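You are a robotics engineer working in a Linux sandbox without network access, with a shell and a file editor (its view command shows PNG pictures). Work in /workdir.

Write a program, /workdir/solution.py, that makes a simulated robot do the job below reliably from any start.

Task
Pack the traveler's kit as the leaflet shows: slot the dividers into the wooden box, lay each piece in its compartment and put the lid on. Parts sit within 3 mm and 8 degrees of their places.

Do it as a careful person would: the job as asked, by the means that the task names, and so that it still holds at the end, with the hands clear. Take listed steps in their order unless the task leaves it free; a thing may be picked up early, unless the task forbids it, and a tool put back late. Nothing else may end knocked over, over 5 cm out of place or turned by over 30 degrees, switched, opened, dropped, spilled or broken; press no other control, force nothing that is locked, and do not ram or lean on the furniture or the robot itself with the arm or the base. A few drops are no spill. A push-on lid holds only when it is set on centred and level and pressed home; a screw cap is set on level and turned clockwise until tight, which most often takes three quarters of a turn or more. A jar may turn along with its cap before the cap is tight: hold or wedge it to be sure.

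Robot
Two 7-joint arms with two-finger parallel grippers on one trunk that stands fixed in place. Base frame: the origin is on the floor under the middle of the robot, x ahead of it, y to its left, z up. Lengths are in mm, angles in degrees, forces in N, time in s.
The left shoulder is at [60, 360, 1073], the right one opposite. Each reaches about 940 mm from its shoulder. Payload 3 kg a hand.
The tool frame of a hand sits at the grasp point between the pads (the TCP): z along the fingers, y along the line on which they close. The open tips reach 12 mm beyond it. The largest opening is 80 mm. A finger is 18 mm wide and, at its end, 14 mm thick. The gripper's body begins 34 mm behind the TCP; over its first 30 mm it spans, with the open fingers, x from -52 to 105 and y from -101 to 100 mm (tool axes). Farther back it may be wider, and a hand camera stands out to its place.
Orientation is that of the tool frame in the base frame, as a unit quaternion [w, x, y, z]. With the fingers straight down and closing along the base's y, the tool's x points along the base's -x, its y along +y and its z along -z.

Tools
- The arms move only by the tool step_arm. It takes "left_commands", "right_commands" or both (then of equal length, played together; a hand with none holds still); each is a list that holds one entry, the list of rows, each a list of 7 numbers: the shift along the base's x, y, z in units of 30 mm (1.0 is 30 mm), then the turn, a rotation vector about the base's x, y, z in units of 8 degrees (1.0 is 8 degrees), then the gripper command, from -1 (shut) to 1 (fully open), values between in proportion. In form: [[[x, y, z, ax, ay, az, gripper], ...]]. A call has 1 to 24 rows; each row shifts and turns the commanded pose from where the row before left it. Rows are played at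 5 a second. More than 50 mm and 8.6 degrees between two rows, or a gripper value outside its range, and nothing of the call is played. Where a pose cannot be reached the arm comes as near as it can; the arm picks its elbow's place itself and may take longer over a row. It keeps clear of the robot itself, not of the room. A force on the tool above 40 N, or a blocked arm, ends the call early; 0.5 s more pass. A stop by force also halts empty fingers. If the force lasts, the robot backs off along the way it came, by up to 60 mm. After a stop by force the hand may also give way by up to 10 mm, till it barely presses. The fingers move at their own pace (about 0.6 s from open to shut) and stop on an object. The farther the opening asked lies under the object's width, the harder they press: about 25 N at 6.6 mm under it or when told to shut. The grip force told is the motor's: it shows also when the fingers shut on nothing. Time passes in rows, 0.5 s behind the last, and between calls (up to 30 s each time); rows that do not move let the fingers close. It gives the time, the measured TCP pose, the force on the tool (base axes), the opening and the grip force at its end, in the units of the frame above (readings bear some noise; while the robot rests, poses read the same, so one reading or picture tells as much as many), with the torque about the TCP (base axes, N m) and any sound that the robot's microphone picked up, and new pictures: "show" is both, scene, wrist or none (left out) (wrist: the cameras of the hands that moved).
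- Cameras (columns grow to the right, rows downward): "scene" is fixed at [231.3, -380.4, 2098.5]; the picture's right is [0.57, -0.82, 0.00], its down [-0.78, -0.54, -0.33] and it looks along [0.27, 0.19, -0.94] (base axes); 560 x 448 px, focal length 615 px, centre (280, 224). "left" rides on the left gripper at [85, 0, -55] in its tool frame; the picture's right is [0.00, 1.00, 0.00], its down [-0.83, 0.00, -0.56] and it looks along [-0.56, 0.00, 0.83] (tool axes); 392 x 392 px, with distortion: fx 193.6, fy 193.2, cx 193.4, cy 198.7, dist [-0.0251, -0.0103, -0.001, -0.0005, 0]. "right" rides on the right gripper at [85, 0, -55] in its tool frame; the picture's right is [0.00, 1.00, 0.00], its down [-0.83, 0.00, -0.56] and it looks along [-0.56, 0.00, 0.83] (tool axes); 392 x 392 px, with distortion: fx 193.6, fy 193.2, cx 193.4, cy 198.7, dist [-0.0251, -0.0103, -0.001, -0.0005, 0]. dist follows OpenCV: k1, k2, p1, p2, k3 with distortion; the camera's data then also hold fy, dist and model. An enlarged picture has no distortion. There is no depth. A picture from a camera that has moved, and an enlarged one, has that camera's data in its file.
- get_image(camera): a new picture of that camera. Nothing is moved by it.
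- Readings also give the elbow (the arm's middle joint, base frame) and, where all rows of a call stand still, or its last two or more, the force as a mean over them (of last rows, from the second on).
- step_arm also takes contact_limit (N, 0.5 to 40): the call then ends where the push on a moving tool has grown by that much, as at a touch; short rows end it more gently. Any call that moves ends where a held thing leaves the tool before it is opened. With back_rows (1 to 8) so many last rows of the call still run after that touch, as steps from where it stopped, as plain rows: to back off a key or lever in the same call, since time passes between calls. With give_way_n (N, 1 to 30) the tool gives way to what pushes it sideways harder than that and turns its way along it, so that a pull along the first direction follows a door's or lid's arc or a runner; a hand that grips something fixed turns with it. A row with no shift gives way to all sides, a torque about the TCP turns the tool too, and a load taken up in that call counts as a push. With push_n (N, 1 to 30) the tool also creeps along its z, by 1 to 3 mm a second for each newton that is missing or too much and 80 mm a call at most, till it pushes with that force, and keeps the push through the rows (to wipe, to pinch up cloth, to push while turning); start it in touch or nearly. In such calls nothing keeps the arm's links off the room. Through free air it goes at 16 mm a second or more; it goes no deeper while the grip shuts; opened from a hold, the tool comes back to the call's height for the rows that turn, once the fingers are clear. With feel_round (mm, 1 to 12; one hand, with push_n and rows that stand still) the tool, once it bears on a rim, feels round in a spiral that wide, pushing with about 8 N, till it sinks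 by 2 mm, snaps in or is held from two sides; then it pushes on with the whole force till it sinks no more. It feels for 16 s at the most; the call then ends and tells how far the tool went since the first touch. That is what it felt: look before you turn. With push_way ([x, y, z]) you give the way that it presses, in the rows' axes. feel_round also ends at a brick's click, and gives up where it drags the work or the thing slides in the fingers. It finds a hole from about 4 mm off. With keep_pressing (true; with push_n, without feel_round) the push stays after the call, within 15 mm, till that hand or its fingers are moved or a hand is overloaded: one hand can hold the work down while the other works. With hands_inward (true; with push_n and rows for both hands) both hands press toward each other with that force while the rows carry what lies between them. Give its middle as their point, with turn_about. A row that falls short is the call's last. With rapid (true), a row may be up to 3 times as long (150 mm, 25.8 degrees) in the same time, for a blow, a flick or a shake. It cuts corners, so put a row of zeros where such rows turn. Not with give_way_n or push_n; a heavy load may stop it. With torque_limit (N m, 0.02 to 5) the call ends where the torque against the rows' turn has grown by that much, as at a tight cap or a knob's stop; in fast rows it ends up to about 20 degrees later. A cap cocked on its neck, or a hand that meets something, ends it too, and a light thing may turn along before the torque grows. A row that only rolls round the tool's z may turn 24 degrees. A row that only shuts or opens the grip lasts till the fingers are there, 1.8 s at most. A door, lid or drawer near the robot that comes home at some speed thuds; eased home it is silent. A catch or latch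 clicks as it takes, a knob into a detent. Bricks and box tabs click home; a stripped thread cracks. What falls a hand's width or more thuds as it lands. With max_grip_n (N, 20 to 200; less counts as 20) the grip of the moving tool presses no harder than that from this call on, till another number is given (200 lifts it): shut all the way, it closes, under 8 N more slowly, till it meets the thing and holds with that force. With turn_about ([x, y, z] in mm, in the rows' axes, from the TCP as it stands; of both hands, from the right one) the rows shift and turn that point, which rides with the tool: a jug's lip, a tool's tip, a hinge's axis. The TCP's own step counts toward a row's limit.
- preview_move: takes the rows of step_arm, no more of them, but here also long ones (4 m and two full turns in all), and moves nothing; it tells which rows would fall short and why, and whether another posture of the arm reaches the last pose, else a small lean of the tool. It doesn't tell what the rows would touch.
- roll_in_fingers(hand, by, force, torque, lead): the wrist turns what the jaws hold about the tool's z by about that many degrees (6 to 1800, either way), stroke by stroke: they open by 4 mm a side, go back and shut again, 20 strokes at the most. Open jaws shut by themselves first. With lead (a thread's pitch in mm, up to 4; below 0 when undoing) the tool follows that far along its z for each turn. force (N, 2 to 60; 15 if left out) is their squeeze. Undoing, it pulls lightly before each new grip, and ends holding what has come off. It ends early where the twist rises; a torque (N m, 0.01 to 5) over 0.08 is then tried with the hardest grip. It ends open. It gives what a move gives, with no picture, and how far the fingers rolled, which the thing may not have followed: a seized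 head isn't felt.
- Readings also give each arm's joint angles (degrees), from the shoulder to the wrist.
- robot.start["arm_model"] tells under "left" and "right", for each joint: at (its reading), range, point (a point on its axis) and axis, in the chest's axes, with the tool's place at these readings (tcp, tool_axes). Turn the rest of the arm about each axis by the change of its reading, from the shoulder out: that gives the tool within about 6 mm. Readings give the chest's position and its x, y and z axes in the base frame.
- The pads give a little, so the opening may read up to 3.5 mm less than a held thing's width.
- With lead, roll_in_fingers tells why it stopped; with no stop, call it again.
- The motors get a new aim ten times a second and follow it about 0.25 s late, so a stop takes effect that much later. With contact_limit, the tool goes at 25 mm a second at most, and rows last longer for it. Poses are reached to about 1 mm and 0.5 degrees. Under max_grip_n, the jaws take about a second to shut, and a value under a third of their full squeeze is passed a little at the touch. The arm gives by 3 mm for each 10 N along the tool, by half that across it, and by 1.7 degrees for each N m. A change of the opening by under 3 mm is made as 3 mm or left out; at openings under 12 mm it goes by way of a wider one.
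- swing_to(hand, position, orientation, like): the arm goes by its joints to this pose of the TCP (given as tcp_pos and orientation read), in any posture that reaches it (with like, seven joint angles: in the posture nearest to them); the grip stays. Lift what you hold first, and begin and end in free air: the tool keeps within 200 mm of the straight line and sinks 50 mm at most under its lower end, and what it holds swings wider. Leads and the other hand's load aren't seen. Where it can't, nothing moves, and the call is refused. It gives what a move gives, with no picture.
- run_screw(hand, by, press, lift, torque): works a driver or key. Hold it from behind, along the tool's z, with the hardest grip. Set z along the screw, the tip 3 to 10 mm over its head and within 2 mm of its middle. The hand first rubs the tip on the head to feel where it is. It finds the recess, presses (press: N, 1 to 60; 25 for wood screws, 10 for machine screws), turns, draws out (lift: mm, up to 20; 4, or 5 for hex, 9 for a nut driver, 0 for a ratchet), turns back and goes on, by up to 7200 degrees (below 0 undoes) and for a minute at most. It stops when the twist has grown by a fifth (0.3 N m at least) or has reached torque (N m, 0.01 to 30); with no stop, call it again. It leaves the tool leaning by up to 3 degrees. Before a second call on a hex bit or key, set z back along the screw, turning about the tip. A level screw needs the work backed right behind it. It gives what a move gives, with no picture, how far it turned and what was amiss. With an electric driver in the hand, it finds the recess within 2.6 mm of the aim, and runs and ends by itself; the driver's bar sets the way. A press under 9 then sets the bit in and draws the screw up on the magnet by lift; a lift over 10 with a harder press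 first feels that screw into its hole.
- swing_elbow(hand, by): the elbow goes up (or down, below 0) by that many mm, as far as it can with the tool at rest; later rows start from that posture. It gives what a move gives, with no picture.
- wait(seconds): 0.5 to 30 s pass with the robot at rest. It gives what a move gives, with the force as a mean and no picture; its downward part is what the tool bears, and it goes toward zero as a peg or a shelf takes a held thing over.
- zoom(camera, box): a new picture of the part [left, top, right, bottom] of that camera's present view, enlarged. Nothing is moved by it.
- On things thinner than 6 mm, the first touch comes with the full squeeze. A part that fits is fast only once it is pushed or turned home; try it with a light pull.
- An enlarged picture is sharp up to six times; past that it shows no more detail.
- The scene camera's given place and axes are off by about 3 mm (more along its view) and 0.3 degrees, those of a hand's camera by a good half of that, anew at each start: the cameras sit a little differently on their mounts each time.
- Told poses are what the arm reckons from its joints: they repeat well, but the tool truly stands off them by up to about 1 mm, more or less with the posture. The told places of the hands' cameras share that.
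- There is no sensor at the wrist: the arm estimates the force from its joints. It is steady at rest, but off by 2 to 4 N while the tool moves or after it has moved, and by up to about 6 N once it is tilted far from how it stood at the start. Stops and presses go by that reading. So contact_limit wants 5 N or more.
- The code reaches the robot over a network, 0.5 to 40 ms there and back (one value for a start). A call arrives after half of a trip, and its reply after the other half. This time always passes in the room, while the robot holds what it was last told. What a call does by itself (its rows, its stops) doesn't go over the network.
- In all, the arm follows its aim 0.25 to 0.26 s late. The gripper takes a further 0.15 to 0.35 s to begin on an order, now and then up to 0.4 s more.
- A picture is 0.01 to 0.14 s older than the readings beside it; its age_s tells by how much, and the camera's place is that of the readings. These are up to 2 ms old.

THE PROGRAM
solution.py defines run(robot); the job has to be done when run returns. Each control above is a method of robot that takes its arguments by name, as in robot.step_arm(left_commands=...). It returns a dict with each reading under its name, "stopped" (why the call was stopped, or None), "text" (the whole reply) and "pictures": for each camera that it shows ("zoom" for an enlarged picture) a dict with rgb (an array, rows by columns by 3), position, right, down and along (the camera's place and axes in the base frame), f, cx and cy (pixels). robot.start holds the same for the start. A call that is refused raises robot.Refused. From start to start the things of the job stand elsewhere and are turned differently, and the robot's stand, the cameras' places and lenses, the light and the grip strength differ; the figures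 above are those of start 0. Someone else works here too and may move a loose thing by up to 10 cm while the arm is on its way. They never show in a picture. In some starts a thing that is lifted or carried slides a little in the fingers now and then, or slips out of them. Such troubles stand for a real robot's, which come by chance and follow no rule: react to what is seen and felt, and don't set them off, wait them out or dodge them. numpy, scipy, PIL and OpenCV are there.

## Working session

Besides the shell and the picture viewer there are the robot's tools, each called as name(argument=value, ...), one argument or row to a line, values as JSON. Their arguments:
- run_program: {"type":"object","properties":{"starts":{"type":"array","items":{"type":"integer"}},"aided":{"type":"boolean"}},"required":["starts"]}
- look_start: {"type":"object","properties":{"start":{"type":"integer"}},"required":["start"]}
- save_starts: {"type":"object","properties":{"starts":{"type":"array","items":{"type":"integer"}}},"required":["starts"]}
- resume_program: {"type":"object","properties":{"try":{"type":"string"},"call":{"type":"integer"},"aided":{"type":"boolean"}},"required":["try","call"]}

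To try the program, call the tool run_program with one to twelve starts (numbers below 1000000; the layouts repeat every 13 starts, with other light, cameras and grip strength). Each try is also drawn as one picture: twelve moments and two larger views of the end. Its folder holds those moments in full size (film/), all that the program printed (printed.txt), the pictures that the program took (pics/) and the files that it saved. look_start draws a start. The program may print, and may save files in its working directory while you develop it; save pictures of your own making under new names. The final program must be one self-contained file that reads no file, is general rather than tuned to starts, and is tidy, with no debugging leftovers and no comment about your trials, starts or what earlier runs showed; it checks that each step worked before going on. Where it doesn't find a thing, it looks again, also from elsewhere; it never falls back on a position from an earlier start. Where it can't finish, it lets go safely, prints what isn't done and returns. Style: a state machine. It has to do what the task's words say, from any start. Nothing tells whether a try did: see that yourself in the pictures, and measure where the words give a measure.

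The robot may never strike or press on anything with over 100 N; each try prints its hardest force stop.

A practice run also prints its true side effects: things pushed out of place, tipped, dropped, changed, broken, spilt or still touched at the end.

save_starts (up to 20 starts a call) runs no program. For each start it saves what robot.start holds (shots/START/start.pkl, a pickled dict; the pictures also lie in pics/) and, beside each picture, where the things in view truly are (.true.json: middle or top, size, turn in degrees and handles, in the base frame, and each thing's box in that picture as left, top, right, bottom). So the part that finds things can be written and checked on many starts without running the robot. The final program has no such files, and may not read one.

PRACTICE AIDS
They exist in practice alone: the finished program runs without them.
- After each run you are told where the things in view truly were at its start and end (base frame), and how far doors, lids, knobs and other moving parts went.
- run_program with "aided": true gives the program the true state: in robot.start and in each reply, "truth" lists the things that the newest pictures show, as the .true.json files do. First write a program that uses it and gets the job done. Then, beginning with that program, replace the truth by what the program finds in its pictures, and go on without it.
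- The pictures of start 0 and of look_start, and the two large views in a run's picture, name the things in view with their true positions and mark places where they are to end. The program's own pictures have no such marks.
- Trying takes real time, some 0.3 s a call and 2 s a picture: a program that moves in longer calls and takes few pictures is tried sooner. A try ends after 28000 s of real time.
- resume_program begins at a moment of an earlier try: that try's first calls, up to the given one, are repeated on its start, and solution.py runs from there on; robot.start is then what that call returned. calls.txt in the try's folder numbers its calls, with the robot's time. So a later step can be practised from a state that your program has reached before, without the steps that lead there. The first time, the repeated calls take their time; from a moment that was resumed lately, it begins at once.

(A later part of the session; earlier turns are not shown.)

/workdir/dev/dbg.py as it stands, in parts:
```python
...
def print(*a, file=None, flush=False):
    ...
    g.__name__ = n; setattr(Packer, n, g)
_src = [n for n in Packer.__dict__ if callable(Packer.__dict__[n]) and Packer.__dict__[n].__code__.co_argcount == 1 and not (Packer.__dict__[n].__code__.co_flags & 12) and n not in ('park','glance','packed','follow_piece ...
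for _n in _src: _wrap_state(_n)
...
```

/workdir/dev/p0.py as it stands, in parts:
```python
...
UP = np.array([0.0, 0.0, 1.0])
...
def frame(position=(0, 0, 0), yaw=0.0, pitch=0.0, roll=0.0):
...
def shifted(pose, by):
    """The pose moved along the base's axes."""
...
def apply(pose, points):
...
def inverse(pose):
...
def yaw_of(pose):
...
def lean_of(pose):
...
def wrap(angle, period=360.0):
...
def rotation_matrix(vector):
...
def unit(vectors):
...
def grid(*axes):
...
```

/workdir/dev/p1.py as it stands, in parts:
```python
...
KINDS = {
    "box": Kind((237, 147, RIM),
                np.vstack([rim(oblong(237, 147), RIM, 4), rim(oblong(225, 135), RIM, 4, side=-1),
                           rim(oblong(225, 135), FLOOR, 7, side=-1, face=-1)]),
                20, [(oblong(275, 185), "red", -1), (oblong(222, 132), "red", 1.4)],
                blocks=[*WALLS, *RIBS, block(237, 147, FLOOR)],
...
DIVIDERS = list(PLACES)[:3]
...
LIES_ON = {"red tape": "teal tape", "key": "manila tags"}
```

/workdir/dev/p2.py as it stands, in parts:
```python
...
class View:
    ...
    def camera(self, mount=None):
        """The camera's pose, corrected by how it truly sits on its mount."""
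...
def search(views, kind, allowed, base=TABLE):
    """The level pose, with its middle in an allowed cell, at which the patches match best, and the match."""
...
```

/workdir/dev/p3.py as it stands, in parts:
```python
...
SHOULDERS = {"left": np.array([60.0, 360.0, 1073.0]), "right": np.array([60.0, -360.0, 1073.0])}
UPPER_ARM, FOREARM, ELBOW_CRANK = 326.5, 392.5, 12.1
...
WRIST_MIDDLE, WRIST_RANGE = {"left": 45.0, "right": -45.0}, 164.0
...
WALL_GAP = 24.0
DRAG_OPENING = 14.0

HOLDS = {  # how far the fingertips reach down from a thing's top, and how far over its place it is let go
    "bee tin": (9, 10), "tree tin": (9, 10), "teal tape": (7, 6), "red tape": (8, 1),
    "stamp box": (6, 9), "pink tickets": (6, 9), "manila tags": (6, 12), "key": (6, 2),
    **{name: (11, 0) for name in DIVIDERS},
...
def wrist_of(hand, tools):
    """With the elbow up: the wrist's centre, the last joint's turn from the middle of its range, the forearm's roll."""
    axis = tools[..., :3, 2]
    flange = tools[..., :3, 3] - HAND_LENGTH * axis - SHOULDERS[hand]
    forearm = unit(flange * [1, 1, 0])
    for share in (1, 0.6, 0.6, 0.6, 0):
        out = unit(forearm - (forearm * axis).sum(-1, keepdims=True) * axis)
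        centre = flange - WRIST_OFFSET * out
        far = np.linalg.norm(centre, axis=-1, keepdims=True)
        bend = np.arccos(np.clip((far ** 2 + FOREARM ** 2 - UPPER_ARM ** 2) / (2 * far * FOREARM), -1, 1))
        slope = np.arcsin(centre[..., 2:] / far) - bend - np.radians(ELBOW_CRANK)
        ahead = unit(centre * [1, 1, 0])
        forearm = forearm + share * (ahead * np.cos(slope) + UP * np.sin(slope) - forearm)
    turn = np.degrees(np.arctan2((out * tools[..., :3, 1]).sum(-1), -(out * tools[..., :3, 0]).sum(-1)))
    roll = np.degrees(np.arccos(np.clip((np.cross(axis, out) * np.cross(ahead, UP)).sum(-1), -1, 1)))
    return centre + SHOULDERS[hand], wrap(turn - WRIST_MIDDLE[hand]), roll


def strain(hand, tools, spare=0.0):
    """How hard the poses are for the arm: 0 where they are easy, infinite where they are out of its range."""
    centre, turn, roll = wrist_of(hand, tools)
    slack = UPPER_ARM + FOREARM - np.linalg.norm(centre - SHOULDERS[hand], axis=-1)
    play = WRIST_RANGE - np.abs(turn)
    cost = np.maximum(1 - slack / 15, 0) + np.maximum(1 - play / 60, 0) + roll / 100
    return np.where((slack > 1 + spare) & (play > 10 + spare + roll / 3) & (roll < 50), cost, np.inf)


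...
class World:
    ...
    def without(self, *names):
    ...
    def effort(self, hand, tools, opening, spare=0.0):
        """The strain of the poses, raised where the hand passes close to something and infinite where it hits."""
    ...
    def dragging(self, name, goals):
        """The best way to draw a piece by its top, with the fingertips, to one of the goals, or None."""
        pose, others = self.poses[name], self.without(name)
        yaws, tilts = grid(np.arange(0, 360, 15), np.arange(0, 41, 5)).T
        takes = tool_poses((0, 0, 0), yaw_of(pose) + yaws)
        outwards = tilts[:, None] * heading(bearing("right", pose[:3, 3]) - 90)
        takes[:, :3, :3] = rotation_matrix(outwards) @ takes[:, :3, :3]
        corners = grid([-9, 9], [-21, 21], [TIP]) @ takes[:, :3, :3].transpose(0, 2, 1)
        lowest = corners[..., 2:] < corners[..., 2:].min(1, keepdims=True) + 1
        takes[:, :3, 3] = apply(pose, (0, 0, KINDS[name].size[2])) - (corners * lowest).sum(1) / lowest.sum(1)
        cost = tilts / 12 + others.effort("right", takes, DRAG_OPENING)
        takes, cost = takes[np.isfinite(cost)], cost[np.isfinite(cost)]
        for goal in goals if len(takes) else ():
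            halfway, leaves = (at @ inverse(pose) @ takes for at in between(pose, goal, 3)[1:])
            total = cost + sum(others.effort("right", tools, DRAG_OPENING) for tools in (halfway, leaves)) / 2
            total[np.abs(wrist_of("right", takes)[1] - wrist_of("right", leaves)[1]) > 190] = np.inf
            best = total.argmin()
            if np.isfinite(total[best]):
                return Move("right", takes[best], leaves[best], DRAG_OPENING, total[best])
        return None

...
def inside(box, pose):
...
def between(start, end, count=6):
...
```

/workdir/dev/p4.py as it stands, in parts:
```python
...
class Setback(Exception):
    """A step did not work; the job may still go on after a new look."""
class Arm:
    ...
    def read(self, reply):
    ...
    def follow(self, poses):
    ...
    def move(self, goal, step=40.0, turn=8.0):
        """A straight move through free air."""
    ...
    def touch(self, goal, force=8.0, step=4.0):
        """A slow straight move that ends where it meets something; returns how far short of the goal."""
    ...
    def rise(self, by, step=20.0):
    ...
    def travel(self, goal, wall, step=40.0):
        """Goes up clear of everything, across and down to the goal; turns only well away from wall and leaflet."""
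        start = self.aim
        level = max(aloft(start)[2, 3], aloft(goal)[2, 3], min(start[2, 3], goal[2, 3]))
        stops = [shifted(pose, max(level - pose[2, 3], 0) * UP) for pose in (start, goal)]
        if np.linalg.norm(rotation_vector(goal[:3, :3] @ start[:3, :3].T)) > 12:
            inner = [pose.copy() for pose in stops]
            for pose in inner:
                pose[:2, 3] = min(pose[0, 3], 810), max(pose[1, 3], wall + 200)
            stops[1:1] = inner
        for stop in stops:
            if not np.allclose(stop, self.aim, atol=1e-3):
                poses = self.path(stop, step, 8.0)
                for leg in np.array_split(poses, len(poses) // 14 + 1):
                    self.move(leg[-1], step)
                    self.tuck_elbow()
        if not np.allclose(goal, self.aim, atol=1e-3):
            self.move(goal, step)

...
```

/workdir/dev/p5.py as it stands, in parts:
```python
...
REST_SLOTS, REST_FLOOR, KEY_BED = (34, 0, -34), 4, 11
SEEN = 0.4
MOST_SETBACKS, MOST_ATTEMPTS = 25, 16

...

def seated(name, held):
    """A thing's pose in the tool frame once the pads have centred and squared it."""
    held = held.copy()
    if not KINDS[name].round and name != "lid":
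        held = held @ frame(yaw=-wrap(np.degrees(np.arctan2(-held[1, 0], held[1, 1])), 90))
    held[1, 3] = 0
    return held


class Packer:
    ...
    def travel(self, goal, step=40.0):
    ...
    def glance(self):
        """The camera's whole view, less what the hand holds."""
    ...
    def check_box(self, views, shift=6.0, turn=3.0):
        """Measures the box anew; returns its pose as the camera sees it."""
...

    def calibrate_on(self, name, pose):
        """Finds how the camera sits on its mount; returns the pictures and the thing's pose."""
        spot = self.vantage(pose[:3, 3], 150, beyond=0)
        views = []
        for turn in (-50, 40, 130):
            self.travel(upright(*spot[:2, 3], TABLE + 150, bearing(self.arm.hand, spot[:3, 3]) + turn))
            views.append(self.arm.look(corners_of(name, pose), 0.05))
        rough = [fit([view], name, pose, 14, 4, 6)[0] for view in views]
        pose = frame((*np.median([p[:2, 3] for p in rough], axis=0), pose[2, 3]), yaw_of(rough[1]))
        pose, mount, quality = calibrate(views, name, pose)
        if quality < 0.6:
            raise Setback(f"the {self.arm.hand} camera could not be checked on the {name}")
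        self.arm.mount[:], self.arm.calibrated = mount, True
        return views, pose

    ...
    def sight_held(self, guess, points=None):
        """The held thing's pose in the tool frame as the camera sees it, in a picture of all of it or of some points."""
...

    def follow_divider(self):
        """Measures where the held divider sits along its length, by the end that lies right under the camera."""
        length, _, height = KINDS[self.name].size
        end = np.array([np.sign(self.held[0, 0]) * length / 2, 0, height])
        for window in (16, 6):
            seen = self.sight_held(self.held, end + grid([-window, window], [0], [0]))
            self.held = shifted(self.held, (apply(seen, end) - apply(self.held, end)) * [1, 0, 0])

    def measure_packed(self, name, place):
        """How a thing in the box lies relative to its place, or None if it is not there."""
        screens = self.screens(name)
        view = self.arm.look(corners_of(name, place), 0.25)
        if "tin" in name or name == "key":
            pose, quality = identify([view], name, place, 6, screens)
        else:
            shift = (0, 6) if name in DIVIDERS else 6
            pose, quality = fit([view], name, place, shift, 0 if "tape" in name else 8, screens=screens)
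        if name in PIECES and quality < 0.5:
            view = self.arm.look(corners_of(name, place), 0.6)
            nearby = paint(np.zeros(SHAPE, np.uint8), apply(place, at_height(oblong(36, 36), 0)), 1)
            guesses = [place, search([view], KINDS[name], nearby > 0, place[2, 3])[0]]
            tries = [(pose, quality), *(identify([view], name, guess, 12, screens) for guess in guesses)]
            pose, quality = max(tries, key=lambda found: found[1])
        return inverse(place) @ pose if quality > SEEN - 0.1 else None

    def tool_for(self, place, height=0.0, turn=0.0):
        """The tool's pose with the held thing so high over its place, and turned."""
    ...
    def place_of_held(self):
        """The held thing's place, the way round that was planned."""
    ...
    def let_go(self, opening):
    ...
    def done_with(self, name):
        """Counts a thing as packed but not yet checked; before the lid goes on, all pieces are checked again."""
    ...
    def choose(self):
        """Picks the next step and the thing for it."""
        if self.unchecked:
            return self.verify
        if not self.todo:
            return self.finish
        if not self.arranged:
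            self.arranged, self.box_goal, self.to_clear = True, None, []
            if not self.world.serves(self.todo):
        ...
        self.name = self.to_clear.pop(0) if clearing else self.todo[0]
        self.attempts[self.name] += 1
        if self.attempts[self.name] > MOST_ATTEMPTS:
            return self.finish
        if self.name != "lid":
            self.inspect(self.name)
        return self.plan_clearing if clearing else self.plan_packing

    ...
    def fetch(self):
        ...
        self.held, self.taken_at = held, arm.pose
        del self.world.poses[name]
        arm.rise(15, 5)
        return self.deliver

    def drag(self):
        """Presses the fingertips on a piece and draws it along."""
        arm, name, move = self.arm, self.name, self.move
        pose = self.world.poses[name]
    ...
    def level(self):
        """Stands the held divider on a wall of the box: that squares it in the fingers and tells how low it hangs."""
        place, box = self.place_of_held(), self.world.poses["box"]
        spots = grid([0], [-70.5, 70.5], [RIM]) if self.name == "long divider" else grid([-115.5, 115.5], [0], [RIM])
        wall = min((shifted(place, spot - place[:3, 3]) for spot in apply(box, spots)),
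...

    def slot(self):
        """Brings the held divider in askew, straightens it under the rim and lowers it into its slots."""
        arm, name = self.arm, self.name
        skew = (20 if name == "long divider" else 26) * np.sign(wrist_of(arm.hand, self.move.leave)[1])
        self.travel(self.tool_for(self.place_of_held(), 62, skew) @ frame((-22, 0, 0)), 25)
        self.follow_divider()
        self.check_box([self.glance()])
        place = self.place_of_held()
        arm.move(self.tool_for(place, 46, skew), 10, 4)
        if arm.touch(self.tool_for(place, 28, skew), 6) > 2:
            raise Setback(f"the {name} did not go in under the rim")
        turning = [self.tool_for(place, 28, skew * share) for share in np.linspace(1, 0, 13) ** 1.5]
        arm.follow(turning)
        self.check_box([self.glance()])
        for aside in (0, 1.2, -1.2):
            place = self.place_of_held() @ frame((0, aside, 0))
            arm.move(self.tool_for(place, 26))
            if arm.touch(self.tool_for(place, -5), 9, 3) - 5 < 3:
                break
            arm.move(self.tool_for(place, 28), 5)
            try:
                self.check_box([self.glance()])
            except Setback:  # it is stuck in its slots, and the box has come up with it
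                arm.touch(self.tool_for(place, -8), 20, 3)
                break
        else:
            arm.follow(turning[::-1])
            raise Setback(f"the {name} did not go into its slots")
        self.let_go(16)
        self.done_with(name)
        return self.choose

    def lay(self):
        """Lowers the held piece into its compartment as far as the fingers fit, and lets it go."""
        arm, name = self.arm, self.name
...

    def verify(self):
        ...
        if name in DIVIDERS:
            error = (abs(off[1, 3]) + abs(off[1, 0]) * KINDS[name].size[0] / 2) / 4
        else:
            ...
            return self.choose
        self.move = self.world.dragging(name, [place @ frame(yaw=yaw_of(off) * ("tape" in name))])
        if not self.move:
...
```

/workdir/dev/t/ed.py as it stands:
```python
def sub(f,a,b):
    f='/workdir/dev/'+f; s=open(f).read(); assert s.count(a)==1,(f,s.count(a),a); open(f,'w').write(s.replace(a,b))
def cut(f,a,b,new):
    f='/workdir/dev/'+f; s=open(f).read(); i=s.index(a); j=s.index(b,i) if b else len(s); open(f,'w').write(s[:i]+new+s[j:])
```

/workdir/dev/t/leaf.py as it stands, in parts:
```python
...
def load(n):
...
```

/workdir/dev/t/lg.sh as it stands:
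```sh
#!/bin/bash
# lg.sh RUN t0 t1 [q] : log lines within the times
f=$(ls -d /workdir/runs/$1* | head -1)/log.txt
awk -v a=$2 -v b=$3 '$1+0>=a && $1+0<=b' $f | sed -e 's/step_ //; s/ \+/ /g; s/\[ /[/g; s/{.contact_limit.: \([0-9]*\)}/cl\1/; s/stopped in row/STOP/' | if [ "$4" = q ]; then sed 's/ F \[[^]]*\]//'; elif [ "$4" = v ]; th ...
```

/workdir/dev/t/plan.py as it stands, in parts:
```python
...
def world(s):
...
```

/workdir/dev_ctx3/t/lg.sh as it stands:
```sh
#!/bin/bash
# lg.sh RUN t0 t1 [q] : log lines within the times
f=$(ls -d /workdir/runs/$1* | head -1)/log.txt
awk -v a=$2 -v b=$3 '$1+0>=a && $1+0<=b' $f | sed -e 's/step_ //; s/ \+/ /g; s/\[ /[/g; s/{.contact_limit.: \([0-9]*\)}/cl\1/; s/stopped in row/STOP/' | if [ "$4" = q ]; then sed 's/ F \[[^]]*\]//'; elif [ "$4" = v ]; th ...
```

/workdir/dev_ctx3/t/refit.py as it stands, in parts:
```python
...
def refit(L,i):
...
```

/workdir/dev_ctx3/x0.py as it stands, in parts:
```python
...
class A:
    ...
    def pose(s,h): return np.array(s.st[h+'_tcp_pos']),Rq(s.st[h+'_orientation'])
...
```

```bash
cd /workdir && W=170 dev/t/lg.sh 019_start7 78 125 q | grep -v "fit.*,.*,.*\] q" | head -32;  grep -h "left the tool" runs/0*/log.txt -c | tr '\n' ' '; grep -H "SETBACK.*left the tool" runs/0*/log.txt | cut -c1-40; grep -h -B4 "SETBACK.*left the tool" runs/0*/log.txt | grep -v SETB| sed 's/ \+/ /g; s/ q \[[^]]*\]//; s/ F \[[^]]*\]//' | cut -c1-100
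```

```text
 80.4 #48 r n10 [646.7, 138.0, 909.2] yaw 40.4 lean 0.4 w 23.8 q [40, 52, 0, 63, 0, 66, 0, -167] 
 80.4 sign long divider 0.146
 80.4 ident18 long divider v[10] q0.91 [642.9 135.3 744. ] -95.3/0.0 moved [0.1 -0.3 0. ] 0.0 err [-0.1 1.3 0. ] -0.3 tilt 0
 80.4 STATE plan_packing long divider
 80.4 STATE fetch long divider
 82.5 #50 r n7 [639.9, 109.6, 910.1] yaw 84.6 lean 0.2 w 39.8 q [33, 46, 8, 74, -7, 60, -42, -194] 
 83.6 #51 swing r n0 [640.2, 109.7, 910.0] yaw 84.6 lean 0.2 w 39.8 q [43, 46, -6, 74, 5, 60, -48, -172] 
 84.7 #52 r n3 [640.5, 109.6, 828.8] yaw 84.6 lean 0.1 w 39.8 q [43, 53, -5, 74, 5, 53, -48, -162] 
 84.7 fit19 long divider v[11] q0.95 [642.7 135.3 744. ] -95.3/0.0 moved [0. -0.2 0. ] 0.0 err [-0.3 1.3 0. ] -0.3 tilt 0
 85.9 #54 r n3 [640.3, 109.5, 784.5] yaw 84.6 lean 0.1 w 15.8 q [42, 57, -4, 73, 5, 50, -48, -156] 
 87.7 #55 r n6 [640.0, 109.5, 766.6] yaw 84.6 lean 0.1 w 15.8 q [42, 59, -4, 72, 5, 49, -48, -154] cl10 
 88.8 #56 r n1 [640.0, 109.5, 766.6] yaw 84.6 lean 0.1 w 2.7 q [42, 59, -4, 72, 5, 49, -48, -154] 
 90.1 #57 r n4 [640.2, 109.7, 781.8] yaw 84.6 lean 0.1 w 2.7 q [42, 58, -4, 72, 5, 50, -48, -156] 
 90.1 STATE level long divider
 91.2 #58 r n3 [639.6, 109.3, 829.0] yaw 84.6 lean 0.2 w 0.0 q [43, 53, -6, 74, 6, 53, -48, -160] STOP 3 (right hand): the held thing left the tool; the commanded pose is
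 91.2 SETBACK the right arm was stopped: STOP 3 (right hand): the held thing left the tool; the commanded pose is now the measured one
 91.2 >> Setback: the right arm was stopped: STOP 3 (right hand): the held thing left the tool; the commanded pose is now the measured one.
 91.2 STATE recover long divider
 92.4 #59 r n3 [639.8, 109.4, 829.2] yaw 84.6 lean 0.1 w 0.0 q [43, 53, -6, 74, 6, 53, -48, -160] 
 93.9 #60 r n1 [639.8, 109.4, 829.2] yaw 84.6 lean 0.1 w 8.0 q [43, 53, -6, 74, 6, 53, -48, -160] 
 94.7 #61 r n1 [639.8, 109.4, 829.2] yaw 84.6 lean 0.1 w 8.0 q [43, 53, -6, 74, 6, 53, -48, -160] 
 94.7 STATE survey long divider
 96.8 #62 r n8 [639.3, 108.7, 1084.7] yaw 84.6 lean 0.3 w 79.9 q [42, 40, -5, 59, 3, 82, -47, -189] 
 98.9 #63 r n8 [567.9, 37.1, 1084.8] yaw 37.9 lean 0.2 w 79.9 q [50, 17, -14, 95, 4, 69, -3, -244] 
 101.1 #65 r n8 [672.4, -160.8, 1085.2] yaw 18.2 lean 0.3 w 79.9 q [36, 17, -21, 95, 7, 69, -4, -285] 
 102.4 #66 swing r n0 [672.8, -160.9, 1085.0] yaw 18.1 lean 0.2 w 79.9 q [23, 16, -5, 95, 2, 69, -1, -302] 
 104.4 #68 r n7 [705.1, -351.5, 1085.4] yaw -1.9 lean 0.2 w 79.9 q [12, 17, -13, 94, 4, 69, 0, -343] 
 105.1 #69 r n1 [705.2, -381.5, 1084.9] yaw -1.9 lean 0.2 w 79.9 q [10, 17, -14, 94, 4, 69, -3, -350] 
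 105.1 dividers {'long ': [642.0, 135.0, 85.0], 'first': [575.0, 141.0, 85.0], 'secon': [609.0, 138.0, 85.0]}
 113.0 #71 r n1 [704.8, -351.3, 1084.7] yaw -2.1 lean 0.3 w 79.9 q [12, 17, -13, 94, 4, 69, 0, -343] 
 115.1 #72 r n8 [676.1, -107.0, 1085.3] yaw 19.1 lean 0.4 w 79.9 q [24, 20, -2, 89, 0, 71, 3, -286] 
 117.3 #73 r n8 [646.0, 138.9, 1085.8] yaw 40.5 lean 0.3 w 79.9 q [38, 51, 6, 39, -4, 90, 1, -171] 
0 0 0 0 3 0 0 0 0 0 0 0 0 3 0 0 0 0 0 0 0 0 0 3 0 runs/013_start0/log.txt: 325.8 SETBACK t
runs/017_start1/log.txt: 357.1 SETBACK t
runs/019_start7/log.txt:  91.2 SETBACK t
 322.8 STATE lay pink tickets
 323.9 #251 step_ r n3 [590.8, -391.0, 827.2] yaw -36.5 lean 0.1 w 31.4 
 324.8 #252 step_ r n2 [590.6, -354.0, 827.6] yaw -36.5 lean 0.2 w 31.4 
 325.8 #253 step_ r n20 [611.5, -336.3, 827.7] yaw -22.4 lean 0.1 w 21.3 stopped in row 3 (right han
--
 355.1 #215 step_ r n3 [754.5, -175.4, 832.2] yaw 103.4 lean 0.4 w 2.4 
 355.9 #216 step_ r n1 [754.5, -175.4, 832.1] yaw 103.4 lean 0.4 w 2.4 
 355.9 STATE survey long divider
 357.1 #217 step_ r n8 [754.6, -175.0, 914.7] yaw 103.4 lean 0.2 w 0.0 stopped in row 3 (right hand)
--
 88.8 #56 step_ r n1 [640.0, 109.5, 766.6] yaw 84.6 lean 0.1 w 2.7 
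 90.1 #57 step_ r n4 [640.2, 109.7, 781.8] yaw 84.6 lean 0.1 w 2.7 
 90.1 STATE level long divider
 91.2 #58 step_ r n3 [639.6, 109.3, 829.0] yaw 84.6 lean 0.2 w 0.0 stopped in row 3 (right hand): th
```

```bash
cd /workdir && python3 - <<'EOF'
exec(open('/workdir/dev/t/ed.py').read())
sub('p3.py','''    """With the elbow up: the wrist's centre, the last joint's turn from the middle of its range, the forearm's roll."""''',
'''    """The wrist, with the elbow up: its centre, its turn from the middle of its range, its roll and its bend."""''')
sub('p3.py','''        bend = np.arccos(np.clip((far ** 2 + FOREARM ** 2 - UPPER_ARM ** 2) / (2 * far * FOREARM), -1, 1))
        slope = np.arcsin(centre[..., 2:] / far) - bend - np.radians(ELBOW_CRANK)''','''        droop = np.arccos(np.clip((far ** 2 + FOREARM ** 2 - UPPER_ARM ** 2) / (2 * far * FOREARM), -1, 1))
        slope = np.arcsin(centre[..., 2:] / far) - droop - np.radians(ELBOW_CRANK)''')
sub('p3.py','''    return centre + SHOULDERS[hand], wrap(turn - WRIST_MIDDLE[hand]), roll
''','''    bend = np.degrees(np.arctan2((forearm * out).sum(-1), (forearm * axis).sum(-1)))
    return centre + SHOULDERS[hand], wrap(turn - WRIST_MIDDLE[hand]), roll, bend
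''')
sub('p3.py','''    centre, turn, roll = wrist_of(hand, tools)''','''    centre, turn, roll, bend = wrist_of(hand, tools)''')
sub('p3.py','''(roll < 50), cost''','''(roll < 50) & (bend > 11), cost''')
EOF
cat > dev/t/q6.py <<'EOF'
exec(open('/workdir/dev/t/refit.py').read().split("\nif __name__")[0])
import re
for d in sorted(glob.glob('/workdir/runs/01[89]*')):
    L=pickle.load(open(d+'/log.pkl','rb')); txt=open(d+'/log.txt').read().split('\n')
    for p in L['pics']:
        T=np.eye(4);T[:3,:3]=p['R'];T[:3,3]=p['tcp']
        if lean_of(T)>20:
            l=[l for l in txt if l.startswith('%6.1f #'%p['t'])]
            if l:
                h='left' if ' l n' in l[-1] else 'right'; q=re.search(r'q (\[.*?\])',l[-1]).group(1)
                w=wrist_of(h,T); print(d[-7:],h[0],p['tcp'].round(),round(lean_of(T)),q,'model roll %.0f bend %.0f'%(w[2],w[3]))
EOF
python3 dev/t/q6.py | awk 'NR%2==0' | head -24
```

```text
_start1 r [ 673. -249.  831.] 21 [10, 35, -4, 106, 32, 48, 56, -323] model roll 29 bend 47
_start1 l [784. 116. 840.] 28 [7, 76, 17, 31, 8, 86, 61, 296] model roll 24 bend 89
_start1 l [ 664. -101.  840.] 28 [-3, 62, 49, 89, -78, 32, -136, 315] model roll 1 bend 10
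_start9 r [ 913. -200.  831.] 30 [14, 69, -6, 55, -4, 28, -162, -288] model roll 13 bend 28
_start3 r [ 911. -460.  832.] 33 [-3, 65, -6, 61, -21, 25, -137, -384] model roll 29 bend 27
_start3 l [653. -73. 839.] 22 [42, 43, -7, 97, -18, 23, -131, 181] model roll 28 bend 24
_start6 r [ 943. -407.  831.] 42 [-1, 72, -5, 54, -22, 14, -145, -373] model roll 31 bend 16
_start6 r [ 942. -407.  831.] 42 [-1, 72, -5, 55, -22, 14, -146, -372] model roll 31 bend 16
_start8 r [ 923. -334.  831.] 36 [6, 67, -7, 59, -26, 24, -130, -335] model roll 35 bend 26
_start8 l [660. -80. 838.] 22 [34, 44, 3, 94, -28, 24, -131, 201] model roll 25 bend 23
```

```bash
cd /workdir && python3 - <<'EOF'
exec(open('/workdir/dev/t/ed.py').read())
sub('p3.py','"key": (6, 2)','"key": (7, 5)')
sub('p3.py','DRAG_OPENING = 14.0\n','')
sub('p3.py','''        pose, others = self.poses[name], self.without(name)
        yaws, tilts = grid(np.arange(0, 360, 15)''','''        pose, others = self.poses[name], self.without(name)
        opening = 20 if name == LIES_ON["key"] else 14
        yaws, tilts = grid(np.arange(0, 360, 15)''')
s=open('/workdir/dev/p3.py').read().replace('DRAG_OPENING','opening')
s=s.replace('''        for goal in goals if len(takes) else ():
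            halfway, leaves = (at @ inverse(pose) @ takes for at in between(pose, goal, 3)[1:])
            total = cost + sum(others.effort(''','''        others = others.without(*(upper for upper, lower in LIES_ON.items() if lower == name and inside(self.poses["box"], pose)))
        for goal in goals if len(takes) else ():
            halfway, leaves = (at @ inverse(pose) @ takes for at in between(pose, goal, 3)[1:])
            total = cost + sum(others.effort(''') if 0 else s
open('/workdir/dev/p3.py','w').write(s)
sub('p4.py','''                pose[:2, 3] = min(pose[0, 3], 810), max(pose[1, 3], wall + 200)
''','''                pose[:2, 3] = min(pose[0, 3], 810), max(pose[1, 3], wall + 200)
                if self.hand == "right":  # close in, a strong lean straightens the wrist, which then rolls freely
                    upwards = unit(np.cross(UP, pose[:3, 2])) * max(lean_of(pose) - 18, 0)
                    pose[:3, :3] = rotation_matrix(upwards) @ pose[:3, :3]
''')
cut('p5.py','    def follow_divider','    def measure_packed','''    def follow_divider(self):
        """Finds the held divider's end right under the camera. Takes note where it is; returns how far it has sunk."""
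        length, _, height = KINDS[self.name].size
        end = np.array([np.sign(self.held[0, 0]) * length / 2, 0, height])
        for window in (16, 7):
            seen = self.sight_held(self.held, end + grid([-window, window], [0], [0]))
            slip = apply(seen, end) - apply(self.held, end)
            self.held = shifted(self.held, slip * [1, 0, 0])
        return slip[2]

''')
cut('p5.py','    def slot(self):','    def lay(self):','''    def slot(self):
        """Brings the held divider in askew, straightens it under the rim and lowers it into its slots."""
        arm, name = self.arm, self.name
        skew = (20 if name == "long divider" else 26) * np.sign(wrist_of(arm.hand, self.move.leave)[1])
        self.travel(self.tool_for(self.place_of_held(), 62, skew) @ frame((-22, 0, 0)), 25)
        if self.follow_divider() > 1.5:
            return self.level
        self.check_box([self.glance()])
        place = self.place_of_held()
        arm.move(self.tool_for(place, 46, skew), 10, 4)
        if arm.touch(self.tool_for(place, UNDER_RIM, skew), 6) > 2:
            return self.level
        turns = skew * np.linspace(1, 0, 13) ** 1.5
        arm.follow([self.tool_for(place, UNDER_RIM, turn) for turn in turns])
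        for aside in (0, 1.2, -1.2):
            if not self.line_up():
                break
            place = self.place_of_held() @ frame((0, aside, 0))
            arm.move(self.tool_for(place, 26))
            short = arm.touch(self.tool_for(place, -5), 9, 3) - 5
            if short > 3:
                arm.move(self.tool_for(place, UNDER_RIM), 5)
                if self.box_stands():
                    continue
                short = arm.touch(self.tool_for(place, -8), 20, 3) - 8  # it is stuck, and the box came up with it
            self.let_go(16)
            self.world.poses[name] = place
            if short < 3:
                self.done_with(name)
            return self.choose
        arm.follow([self.tool_for(self.place_of_held(), UNDER_RIM, turn) for turn in turns[::-1]])
        return self.level

''')
sub('p5.py','''    def measure_packed(''','''    def line_up(self):
        """Brings the held divider over its slots. False if it hangs so low that it keeps pushing the box along."""
        for _ in range(2):
            self.check_box([self.glance()], 9)
            place = self.place_of_held()
            off = inverse(place) @ self.arm.pose @ self.held
            self.held = self.held @ frame((-off[0, 3], 0, 0))  # lengthwise the walls have centred it
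            if sideways(self.name, off) < 2.5:
                return True
            self.arm.move(self.tool_for(place, UNDER_RIM))
        return False

    def measure_packed(''')
sub('p5.py','''    def calibrate_on(''','''    def box_stands(self):
        """Whether the box still stands on the table, about where it did."""
        try:
            self.check_box([self.glance()])
        except Setback:
            return False
        return True

    def calibrate_on(''')
sub('p5.py','''def seated(name, held):''','''def sideways(name, off):
    """How far a divider's worse end lies beside its slot."""
    return abs(off[1, 3]) + abs(off[1, 0]) * KINDS[name].size[0] / 2


def seated(name, held):''')
sub('p5.py','error = (abs(off[1, 3]) + abs(off[1, 0]) * KINDS[name].size[0] / 2) / 4','error = sideways(name, off) / 4')
sub('p5.py','SEEN = 0.4\n','UNDER_RIM = 30.0\nSEEN = 0.45\n')
sub('p5.py','''        place, box = self.place_of_held(), self.world.poses["box"]
        spots''','''        self.attempts[self.name] += 1
        if self.attempts[self.name] > MOST_ATTEMPTS:
            return self.finish
        place, box = self.place_of_held(), self.world.poses["box"]
        spots''')
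sub('p5.py','''        del self.world.poses[name]
        arm.rise(15, 5)
''','''        del self.world.poses[name]
        arm.rise(15, 5)
        if name in DIVIDERS and inside(self.world.poses["box"], seen) and not self.box_stands():
            arm.touch(self.taken_at, 10)
            self.let_go(16)
            raise Setback(f"the {name} is wedged in the box")
''')
sub('p5.py','''        self.move = self.world.dragging(name, [place @ frame(yaw=yaw_of(off) * ("tape" in name))])''','''        self.move = self.world.without("key").dragging(name, [place @ frame(yaw=yaw_of(off) * ("tape" in name))])''')
sub('dbg.py',"'hover','set_down')","'hover','set_down','line_up','box_stands')")
EOF
grep -n "attempts" dev/p5.py
```

```text
53:        self.setbacks, self.attempts, self.corrections = 0, Counter(), Counter()
310:        return self.deliver if within_reach and self.attempts[self.name] % 4 else self.put_back
327:        self.attempts[self.name] += 1
328:        if self.attempts[self.name] > MOST_ATTEMPTS:
447:        self.attempts[self.name] += 1
448:        if self.attempts[self.name] > MOST_ATTEMPTS:
597:        self.attempts[name] += 1
```

```bash
cd /workdir && ls dev dev/t runs | head -120 && cat dev/build.sh && wc -l dev/p*.py
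```

```text
dev:
build.sh
d2.pkl
d3.pkl
d4.pkl
dbg.py
e1.py
e2.py
e3.py
e4.py
e5.py
e6.py
layouts.py
mont.py
p0.py
p1.py
p2.py
p3.py
p4.py
p5.py
p5_old.txt
t
x0.py
x1.py
x2.py

dev/t:
bias.py
box.py
col.py
dims.py
dims2.py
dims3.py
dims4.py
ed.py
ev.py
key.py
key2.py
key3.py
key4.py
leaf.py
lg.sh
lib.py
near.py
plan.py
pv.py
q.py
q6.py
qs.py
refit.py
seal.py
seal2.py
shapes.py
shapes2.py
show.py
surv.py
wid.py
wr.py

runs:
002_start2
003_start2
004_start2
005_start2
006_start2
007_start3
008_start0
008_start1
008_start10
008_start11
008_start2
008_start3
008_start4
008_start5
008_start6
008_start7
008_start8
008_start9
009_start0
010_start0
011_start0
012_start0
013_start0
014_start0
015_start2
015_start3
015_start4
016_start1
016_start3
016_start4
016_start9
017_start1
017_start3
017_start8
017_start9
018_start1
018_start9
019_start0
019_start3
019_start5
019_start6
019_start7
019_start8
#!/bin/bash
# usage: build.sh [final | dbg [experiment.py]]
cd /workdir/dev
if [ "$1" = final ]; then cat p[0-9].py > ../solution.py; else cat p[0-9].py dbg.py $2 > ../solution.py; fi
python3 -c "import ast;ast.parse(open('/workdir/solution.py').read())" && wc -l ../solution.py
   90 dev/p0.py
  160 dev/p1.py
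  345 dev/p2.py
  403 dev/p3.py
  159 dev/p4.py
  618 dev/p5.py
 1775 total
```

```bash
cd /workdir && cat dev/p0.py dev/p1.py
```

```text
"""Packs the traveler's kit: dividers into the box, each piece into its compartment, lid on.

Lengths are in mm and angles in degrees. A pose is a 4 x 4 matrix in the base frame; a thing's
own frame lies in the middle of its underside, with x along its length.
"""
import copy
import itertools
from collections import Counter
from dataclasses import dataclass

import cv2
import numpy as np
from scipy.spatial.transform import Rotation

TABLE = 740.0
UP = np.array([0.0, 0.0, 1.0])


# --------------------------------------------------------------------------------- geometry

def frame(position=(0, 0, 0), yaw=0.0, pitch=0.0, roll=0.0):
    pose = np.eye(4)
    pose[:3, :3] = Rotation.from_euler("ZYX", [yaw, pitch, roll], degrees=True).as_matrix()
    pose[:3, 3] = position
    return pose


def shifted(pose, by):
    """The pose moved along the base's axes."""
    pose = pose.copy()
    pose[:3, 3] += by
    return pose


def apply(pose, points):
    return np.asarray(points, float) @ pose[:3, :3].T + pose[:3, 3]


def inverse(pose):
    return np.linalg.inv(pose)


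def yaw_of(pose):
    return float(np.degrees(np.arctan2(pose[1, 0], pose[0, 0])))


def lean_of(pose):
    return float(np.degrees(np.arccos(np.clip(abs(pose[2, 2]), 0, 1))))


def wrap(angle, period=360.0):
    return (angle + period / 2) % period - period / 2


def heading(angle):
    angle = np.radians(angle)
    return np.stack([np.cos(angle), np.sin(angle), 0 * angle], -1)


def rotation_vector(matrix):
    return Rotation.from_matrix(matrix).as_rotvec(degrees=True)


def rotation_matrix(vector):
    return Rotation.from_rotvec(vector, degrees=True).as_matrix()


def unit(vectors):
    return vectors / np.maximum(np.linalg.norm(vectors, axis=-1, keepdims=True), 1e-9)


def grid(*axes):
    return np.stack(np.meshgrid(*axes, indexing="ij"), -1).reshape(-1, len(axes)).astype(float)


def span(low, high, step):
    return np.linspace(low, high, int(np.ceil(abs(high - low) / step)) + 1)


def oblong(length, width, x=0.0, y=0.0):
    return np.array([[-1, -1], [1, -1], [1, 1], [-1, 1]]) * [length / 2, width / 2] + [x, y]


def disc(diameter, x=0.0, y=0.0):
    return heading(np.arange(0, 360, 7.5))[:, :2] * diameter / 2 + [x, y]


def at_height(outline, z):
    return np.column_stack([outline, np.full(len(outline), float(z))])


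# ------------------------------------------------------------------------------- the things

def rim(outline, z, step, side=1, face=1):
    """Edge points round an outline, as rows of point, tangent and the normals of the two faces there.

    side is 1 for an outer wall and -1 for an inner one; face is 1 for a top edge and -1 for a foot.
    """
    legs = np.roll(outline, -1, axis=0) - outline
    ends = np.concatenate([[0], np.cumsum(np.linalg.norm(legs, axis=1))])
    if len(outline) == 4:
        way = np.concatenate([np.linspace(a, b, 2 * max(int((b - a) / step), 4) + 1)[1::2]
                              for a, b in zip(ends, ends[1:])])
    else:
        way = np.arange(step / 2, ends[-1], step)
    leg = np.searchsorted(ends, way) - 1
    tangents = unit(legs[leg])
    points = outline[leg] + tangents * (way - ends[leg])[:, None]
    return np.hstack([at_height(points, z), at_height(tangents, 0),
                      at_height(side * tangents[:, ::-1] * [1, -1], 0), at_height(0 * points, face)])


def prism(outline, height, step):
    """The edges of a body that stands on this outline."""
    edges = [rim(outline, height, step), rim(outline, 0, 2 * step, face=-1)]
    if len(outline) == 4:
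        edges += [[[x, y, z, *UP, np.sign(x), 0, 0, 0, np.sign(y), 0]]
                  for x, y in outline for z in np.linspace(2, height - 2, 6)]
    return np.vstack(edges)


def block(length, width, top, x=0.0, y=0.0, bottom=0.0):
    return x, y, length, width, bottom, top


@dataclass
class Kind:
    """What a thing looks like.

    patches: (outline, colour, weight) in the plane at the height face; each is painted over those before.
    turn: the turn after which the patches repeat, 0 for a round thing.
    marks: lines of points across a detail that tells one end from the other.
    """
    size: tuple
    edges: np.ndarray
    face: float
    patches: list
    turn: float = 180.0
    round: bool = False
    blocks: list = None
    marks: list = ()

    def __post_init__(self):
        self.blocks = self.blocks or [block(*self.size)]

    def outline(self, margin=0.0):
        length, width = self.size[0] + 2 * margin, self.size[1] + 2 * margin
        return disc(length) if self.round else oblong(length, width)


def flat_piece(size, colour, edges=(), patches=(), marks=()):
    outline = oblong(*size[:2])
    return Kind(size, np.vstack([prism(outline, size[2], 1.5), *edges]), size[2],
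                [(oblong(size[0] + 18, size[1] + 18), colour, -1), (outline, colour, 1), *patches], marks=marks)


def tape(colour):
    edges = np.vstack([prism(disc(35.2), 15, 1.2), rim(disc(25), 15, 1.2, side=-1)])
    patches = [(disc(52), colour, -1), (disc(35), colour, 1.2), (disc(22), colour, -0.4)]
    return Kind((35, 35, 15), edges, 15, patches, turn=0, round=True)


SEAL = np.interp(np.arange(360), np.arange(0, 360, 6), [  # a wax seal's radius, degree by degree
    174, 174, 173, 170, 168, 166, 165, 164, 164, 164, 164, 164, 163, 162, 161, 161, 161, 162, 163, 166,
    168, 170, 171, 171, 169, 167, 163, 160, 157, 155, 156, 162, 170, 177, 179, 174, 169, 166, 164, 164,
    164, 164, 165, 166, 167, 168, 167, 167, 165, 163, 160, 158, 157, 157, 158, 161, 164, 168, 171, 173], period=360) / 10


def tin(colour):
    seal = heading(np.arange(0, 360, 6))[:, :2] * SEAL[::6, None]
    edges = np.vstack([prism(disc(39.7), 12.5, 1.5), rim(seal, 13.7, 0.8)])
    return Kind((40, 40, 16), edges, 14, [(disc(50), colour, -1.3), (disc(32), colour, 1)], turn=0, round=True)


def divider(length, notches=()):
    patches = [(oblong(length + 14, 20), "wood", -1), (oblong(length, 5), "wood", 1)]
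    return Kind((length, 3, 22), prism(oblong(length, 3), 22, 1.5), 22, patches,
                marks=[grid(span(x - 5, x + 5, 0.4), [0], [22]) for x in notches])


def key():
    bow = disc(1) * [15.4, 18] + [30.1, 0]
    hole = disc(1)[::-1] * [9.2, 12.2] + [30.1, 0]
    shaft, bit = rim(oblong(49, 3.9, -13.4), 2.2, 1.2), rim(oblong(6.8, 5.8, -31.1, -4.9), 4, 1)
    edges = np.vstack([shaft[shaft[:, 6] < 0.5], bit[bit[:, 7] < 0.5], rim(bow, 2.2, 1), rim(hole, 2.2, 1)])
    patches = [(oblong(92, 30), "wood", -1), (oblong(76, 5), "wood", 1), (bow, "wood", 1), (hole, "wood", -1)]
    return Kind((76, 18, 4.5), edges, 2.2, patches, turn=360,
                blocks=[block(76, 5, 4.5), block(16, 19, 4, 30.1), block(8, 7, 4.5, -31, -5)])


FLOOR, RIB_TOP, RIM, LIP = 5.0, 26.0, 40.0, 6.0
CROSS_SLOTS = (-45.0, 24.0)
WALLS = [block(237, 6, RIM, 0, 70.5), block(237, 6, RIM, 0, -70.5),
         block(6, 147, RIM, 115.5), block(6, 147, RIM, -115.5)]
RIBS = [block(12, 5, RIB_TOP, x, y) for x in CROSS_SLOTS for y in (-65, 65)]
RIBS += [block(5, 12, RIB_TOP, x) for x in (-110, 110)]
KNOB, KNOB_TOP = 22.0, 32.0

KINDS = {
    "box": Kind((237, 147, RIM),
                np.vstack([rim(oblong(237, 147), RIM, 4), rim(oblong(225, 135), RIM, 4, side=-1),
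                           rim(oblong(225, 135), FLOOR, 7, side=-1, face=-1)]),
                20, [(oblong(275, 185), "red", -1), (oblong(222, 132), "red", 1.4)],
                blocks=[*WALLS, *RIBS, block(237, 147, FLOOR)],
                marks=[grid(span(x - 8, x + 8, 0.5), [y], [RIB_TOP]) for x in CROSS_SLOTS for y in (-64.5, 64.5)]),
    "lid": Kind((237, 147, 11), np.vstack([rim(oblong(237, 147), 11, 4), rim(oblong(214, 124), 11, 4)]),
                11, [(oblong(262, 172), "wood", -0.5), (oblong(237, 147), "wood", 1), (oblong(214, 124), "wood", -0.5),
                     (oblong(214, 124), "white", 0.5)],
                blocks=[block(237, 147, 11), block(KNOB, KNOB, KNOB_TOP)]),
    "divider rest": Kind((110, 100, 12),
                         np.vstack([rim(oblong(110, 100), 4, 3), rim(oblong(12, 100, -40), 12, 3),
                                    rim(oblong(12, 100, 40), 12, 3)]),
                         8, [(oblong(140, 130), "wood", -1), (oblong(110, 100), "wood", 1.2)],
                         blocks=[block(110, 100, 4), block(12, 100, 12, -40), block(12, 100, 12, 40)]),
    "key rest": Kind((70, 32, 11),
                     np.vstack([rim(oblong(70, 32), 3, 2), rim(oblong(8, 31, -27), 11, 2), rim(oblong(8, 31, 27), 11, 2)]),
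                     7, [(oblong(92, 52), "wood", -1), (oblong(70, 32), "wood", 1)],
                     blocks=[block(70, 32, 3), block(8, 32, 11, -27), block(8, 32, 11, 27)]),
    "long divider": divider(224, CROSS_SLOTS),
    "first short divider": divider(134),
    "second short divider": divider(134),
    "bee tin": tin("wood"),
    "tree tin": tin("green"),
    "teal tape": tape("teal"),
    "stamp box": flat_piece((46, 33, 15.7), "blue", [rim(oblong(19.1, 25.1, x), 16, 2) for x in (-10.6, 10.6)],
                            [(oblong(39, 24), "blue", -0.3)]),
    "pink tickets": flat_piece((63.6, 31.6, 16), "pink", marks=[grid([x], span(-8, 8, 0.4), [16]) for x in (-24, -23)]),
    "manila tags": flat_piece((70, 35, 14.7), "yellow", marks=[grid([-27], span(-7, 7, 0.4), [15])]),
    "red tape": tape("red"),
    "key": key(),
}

PLACES = {  # in the box's frame, in the leaflet's order
    "long divider": frame((0, 0, FLOOR)),
    "first short divider": frame((CROSS_SLOTS[0], 0, FLOOR), 90),
    "second short divider": frame((CROSS_SLOTS[1], 0, FLOOR), 90),
    "bee tin": frame((-79.5, 34.5, FLOOR)),
    "tree tin": frame((-79.5, -34.5, FLOOR)),
    "teal tape": frame((-10.5, 34.5, FLOOR)),
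    "stamp box": frame((-10.5, -34.5, FLOOR)),
    "pink tickets": frame((69, 34.5, FLOOR)),
    "manila tags": frame((69, -34.5, FLOOR)),
    "red tape": frame((-10.5, 34.5, FLOOR + 15)),
    "key": frame((69.5, -34.5, FLOOR + 14.7)),
    "lid": frame((0, 0, RIM - LIP)),
}
DIVIDERS = list(PLACES)[:3]
PIECES = list(PLACES)[3:-1]
LIES_ON = {"red tape": "teal tape", "key": "manila tags"}
```

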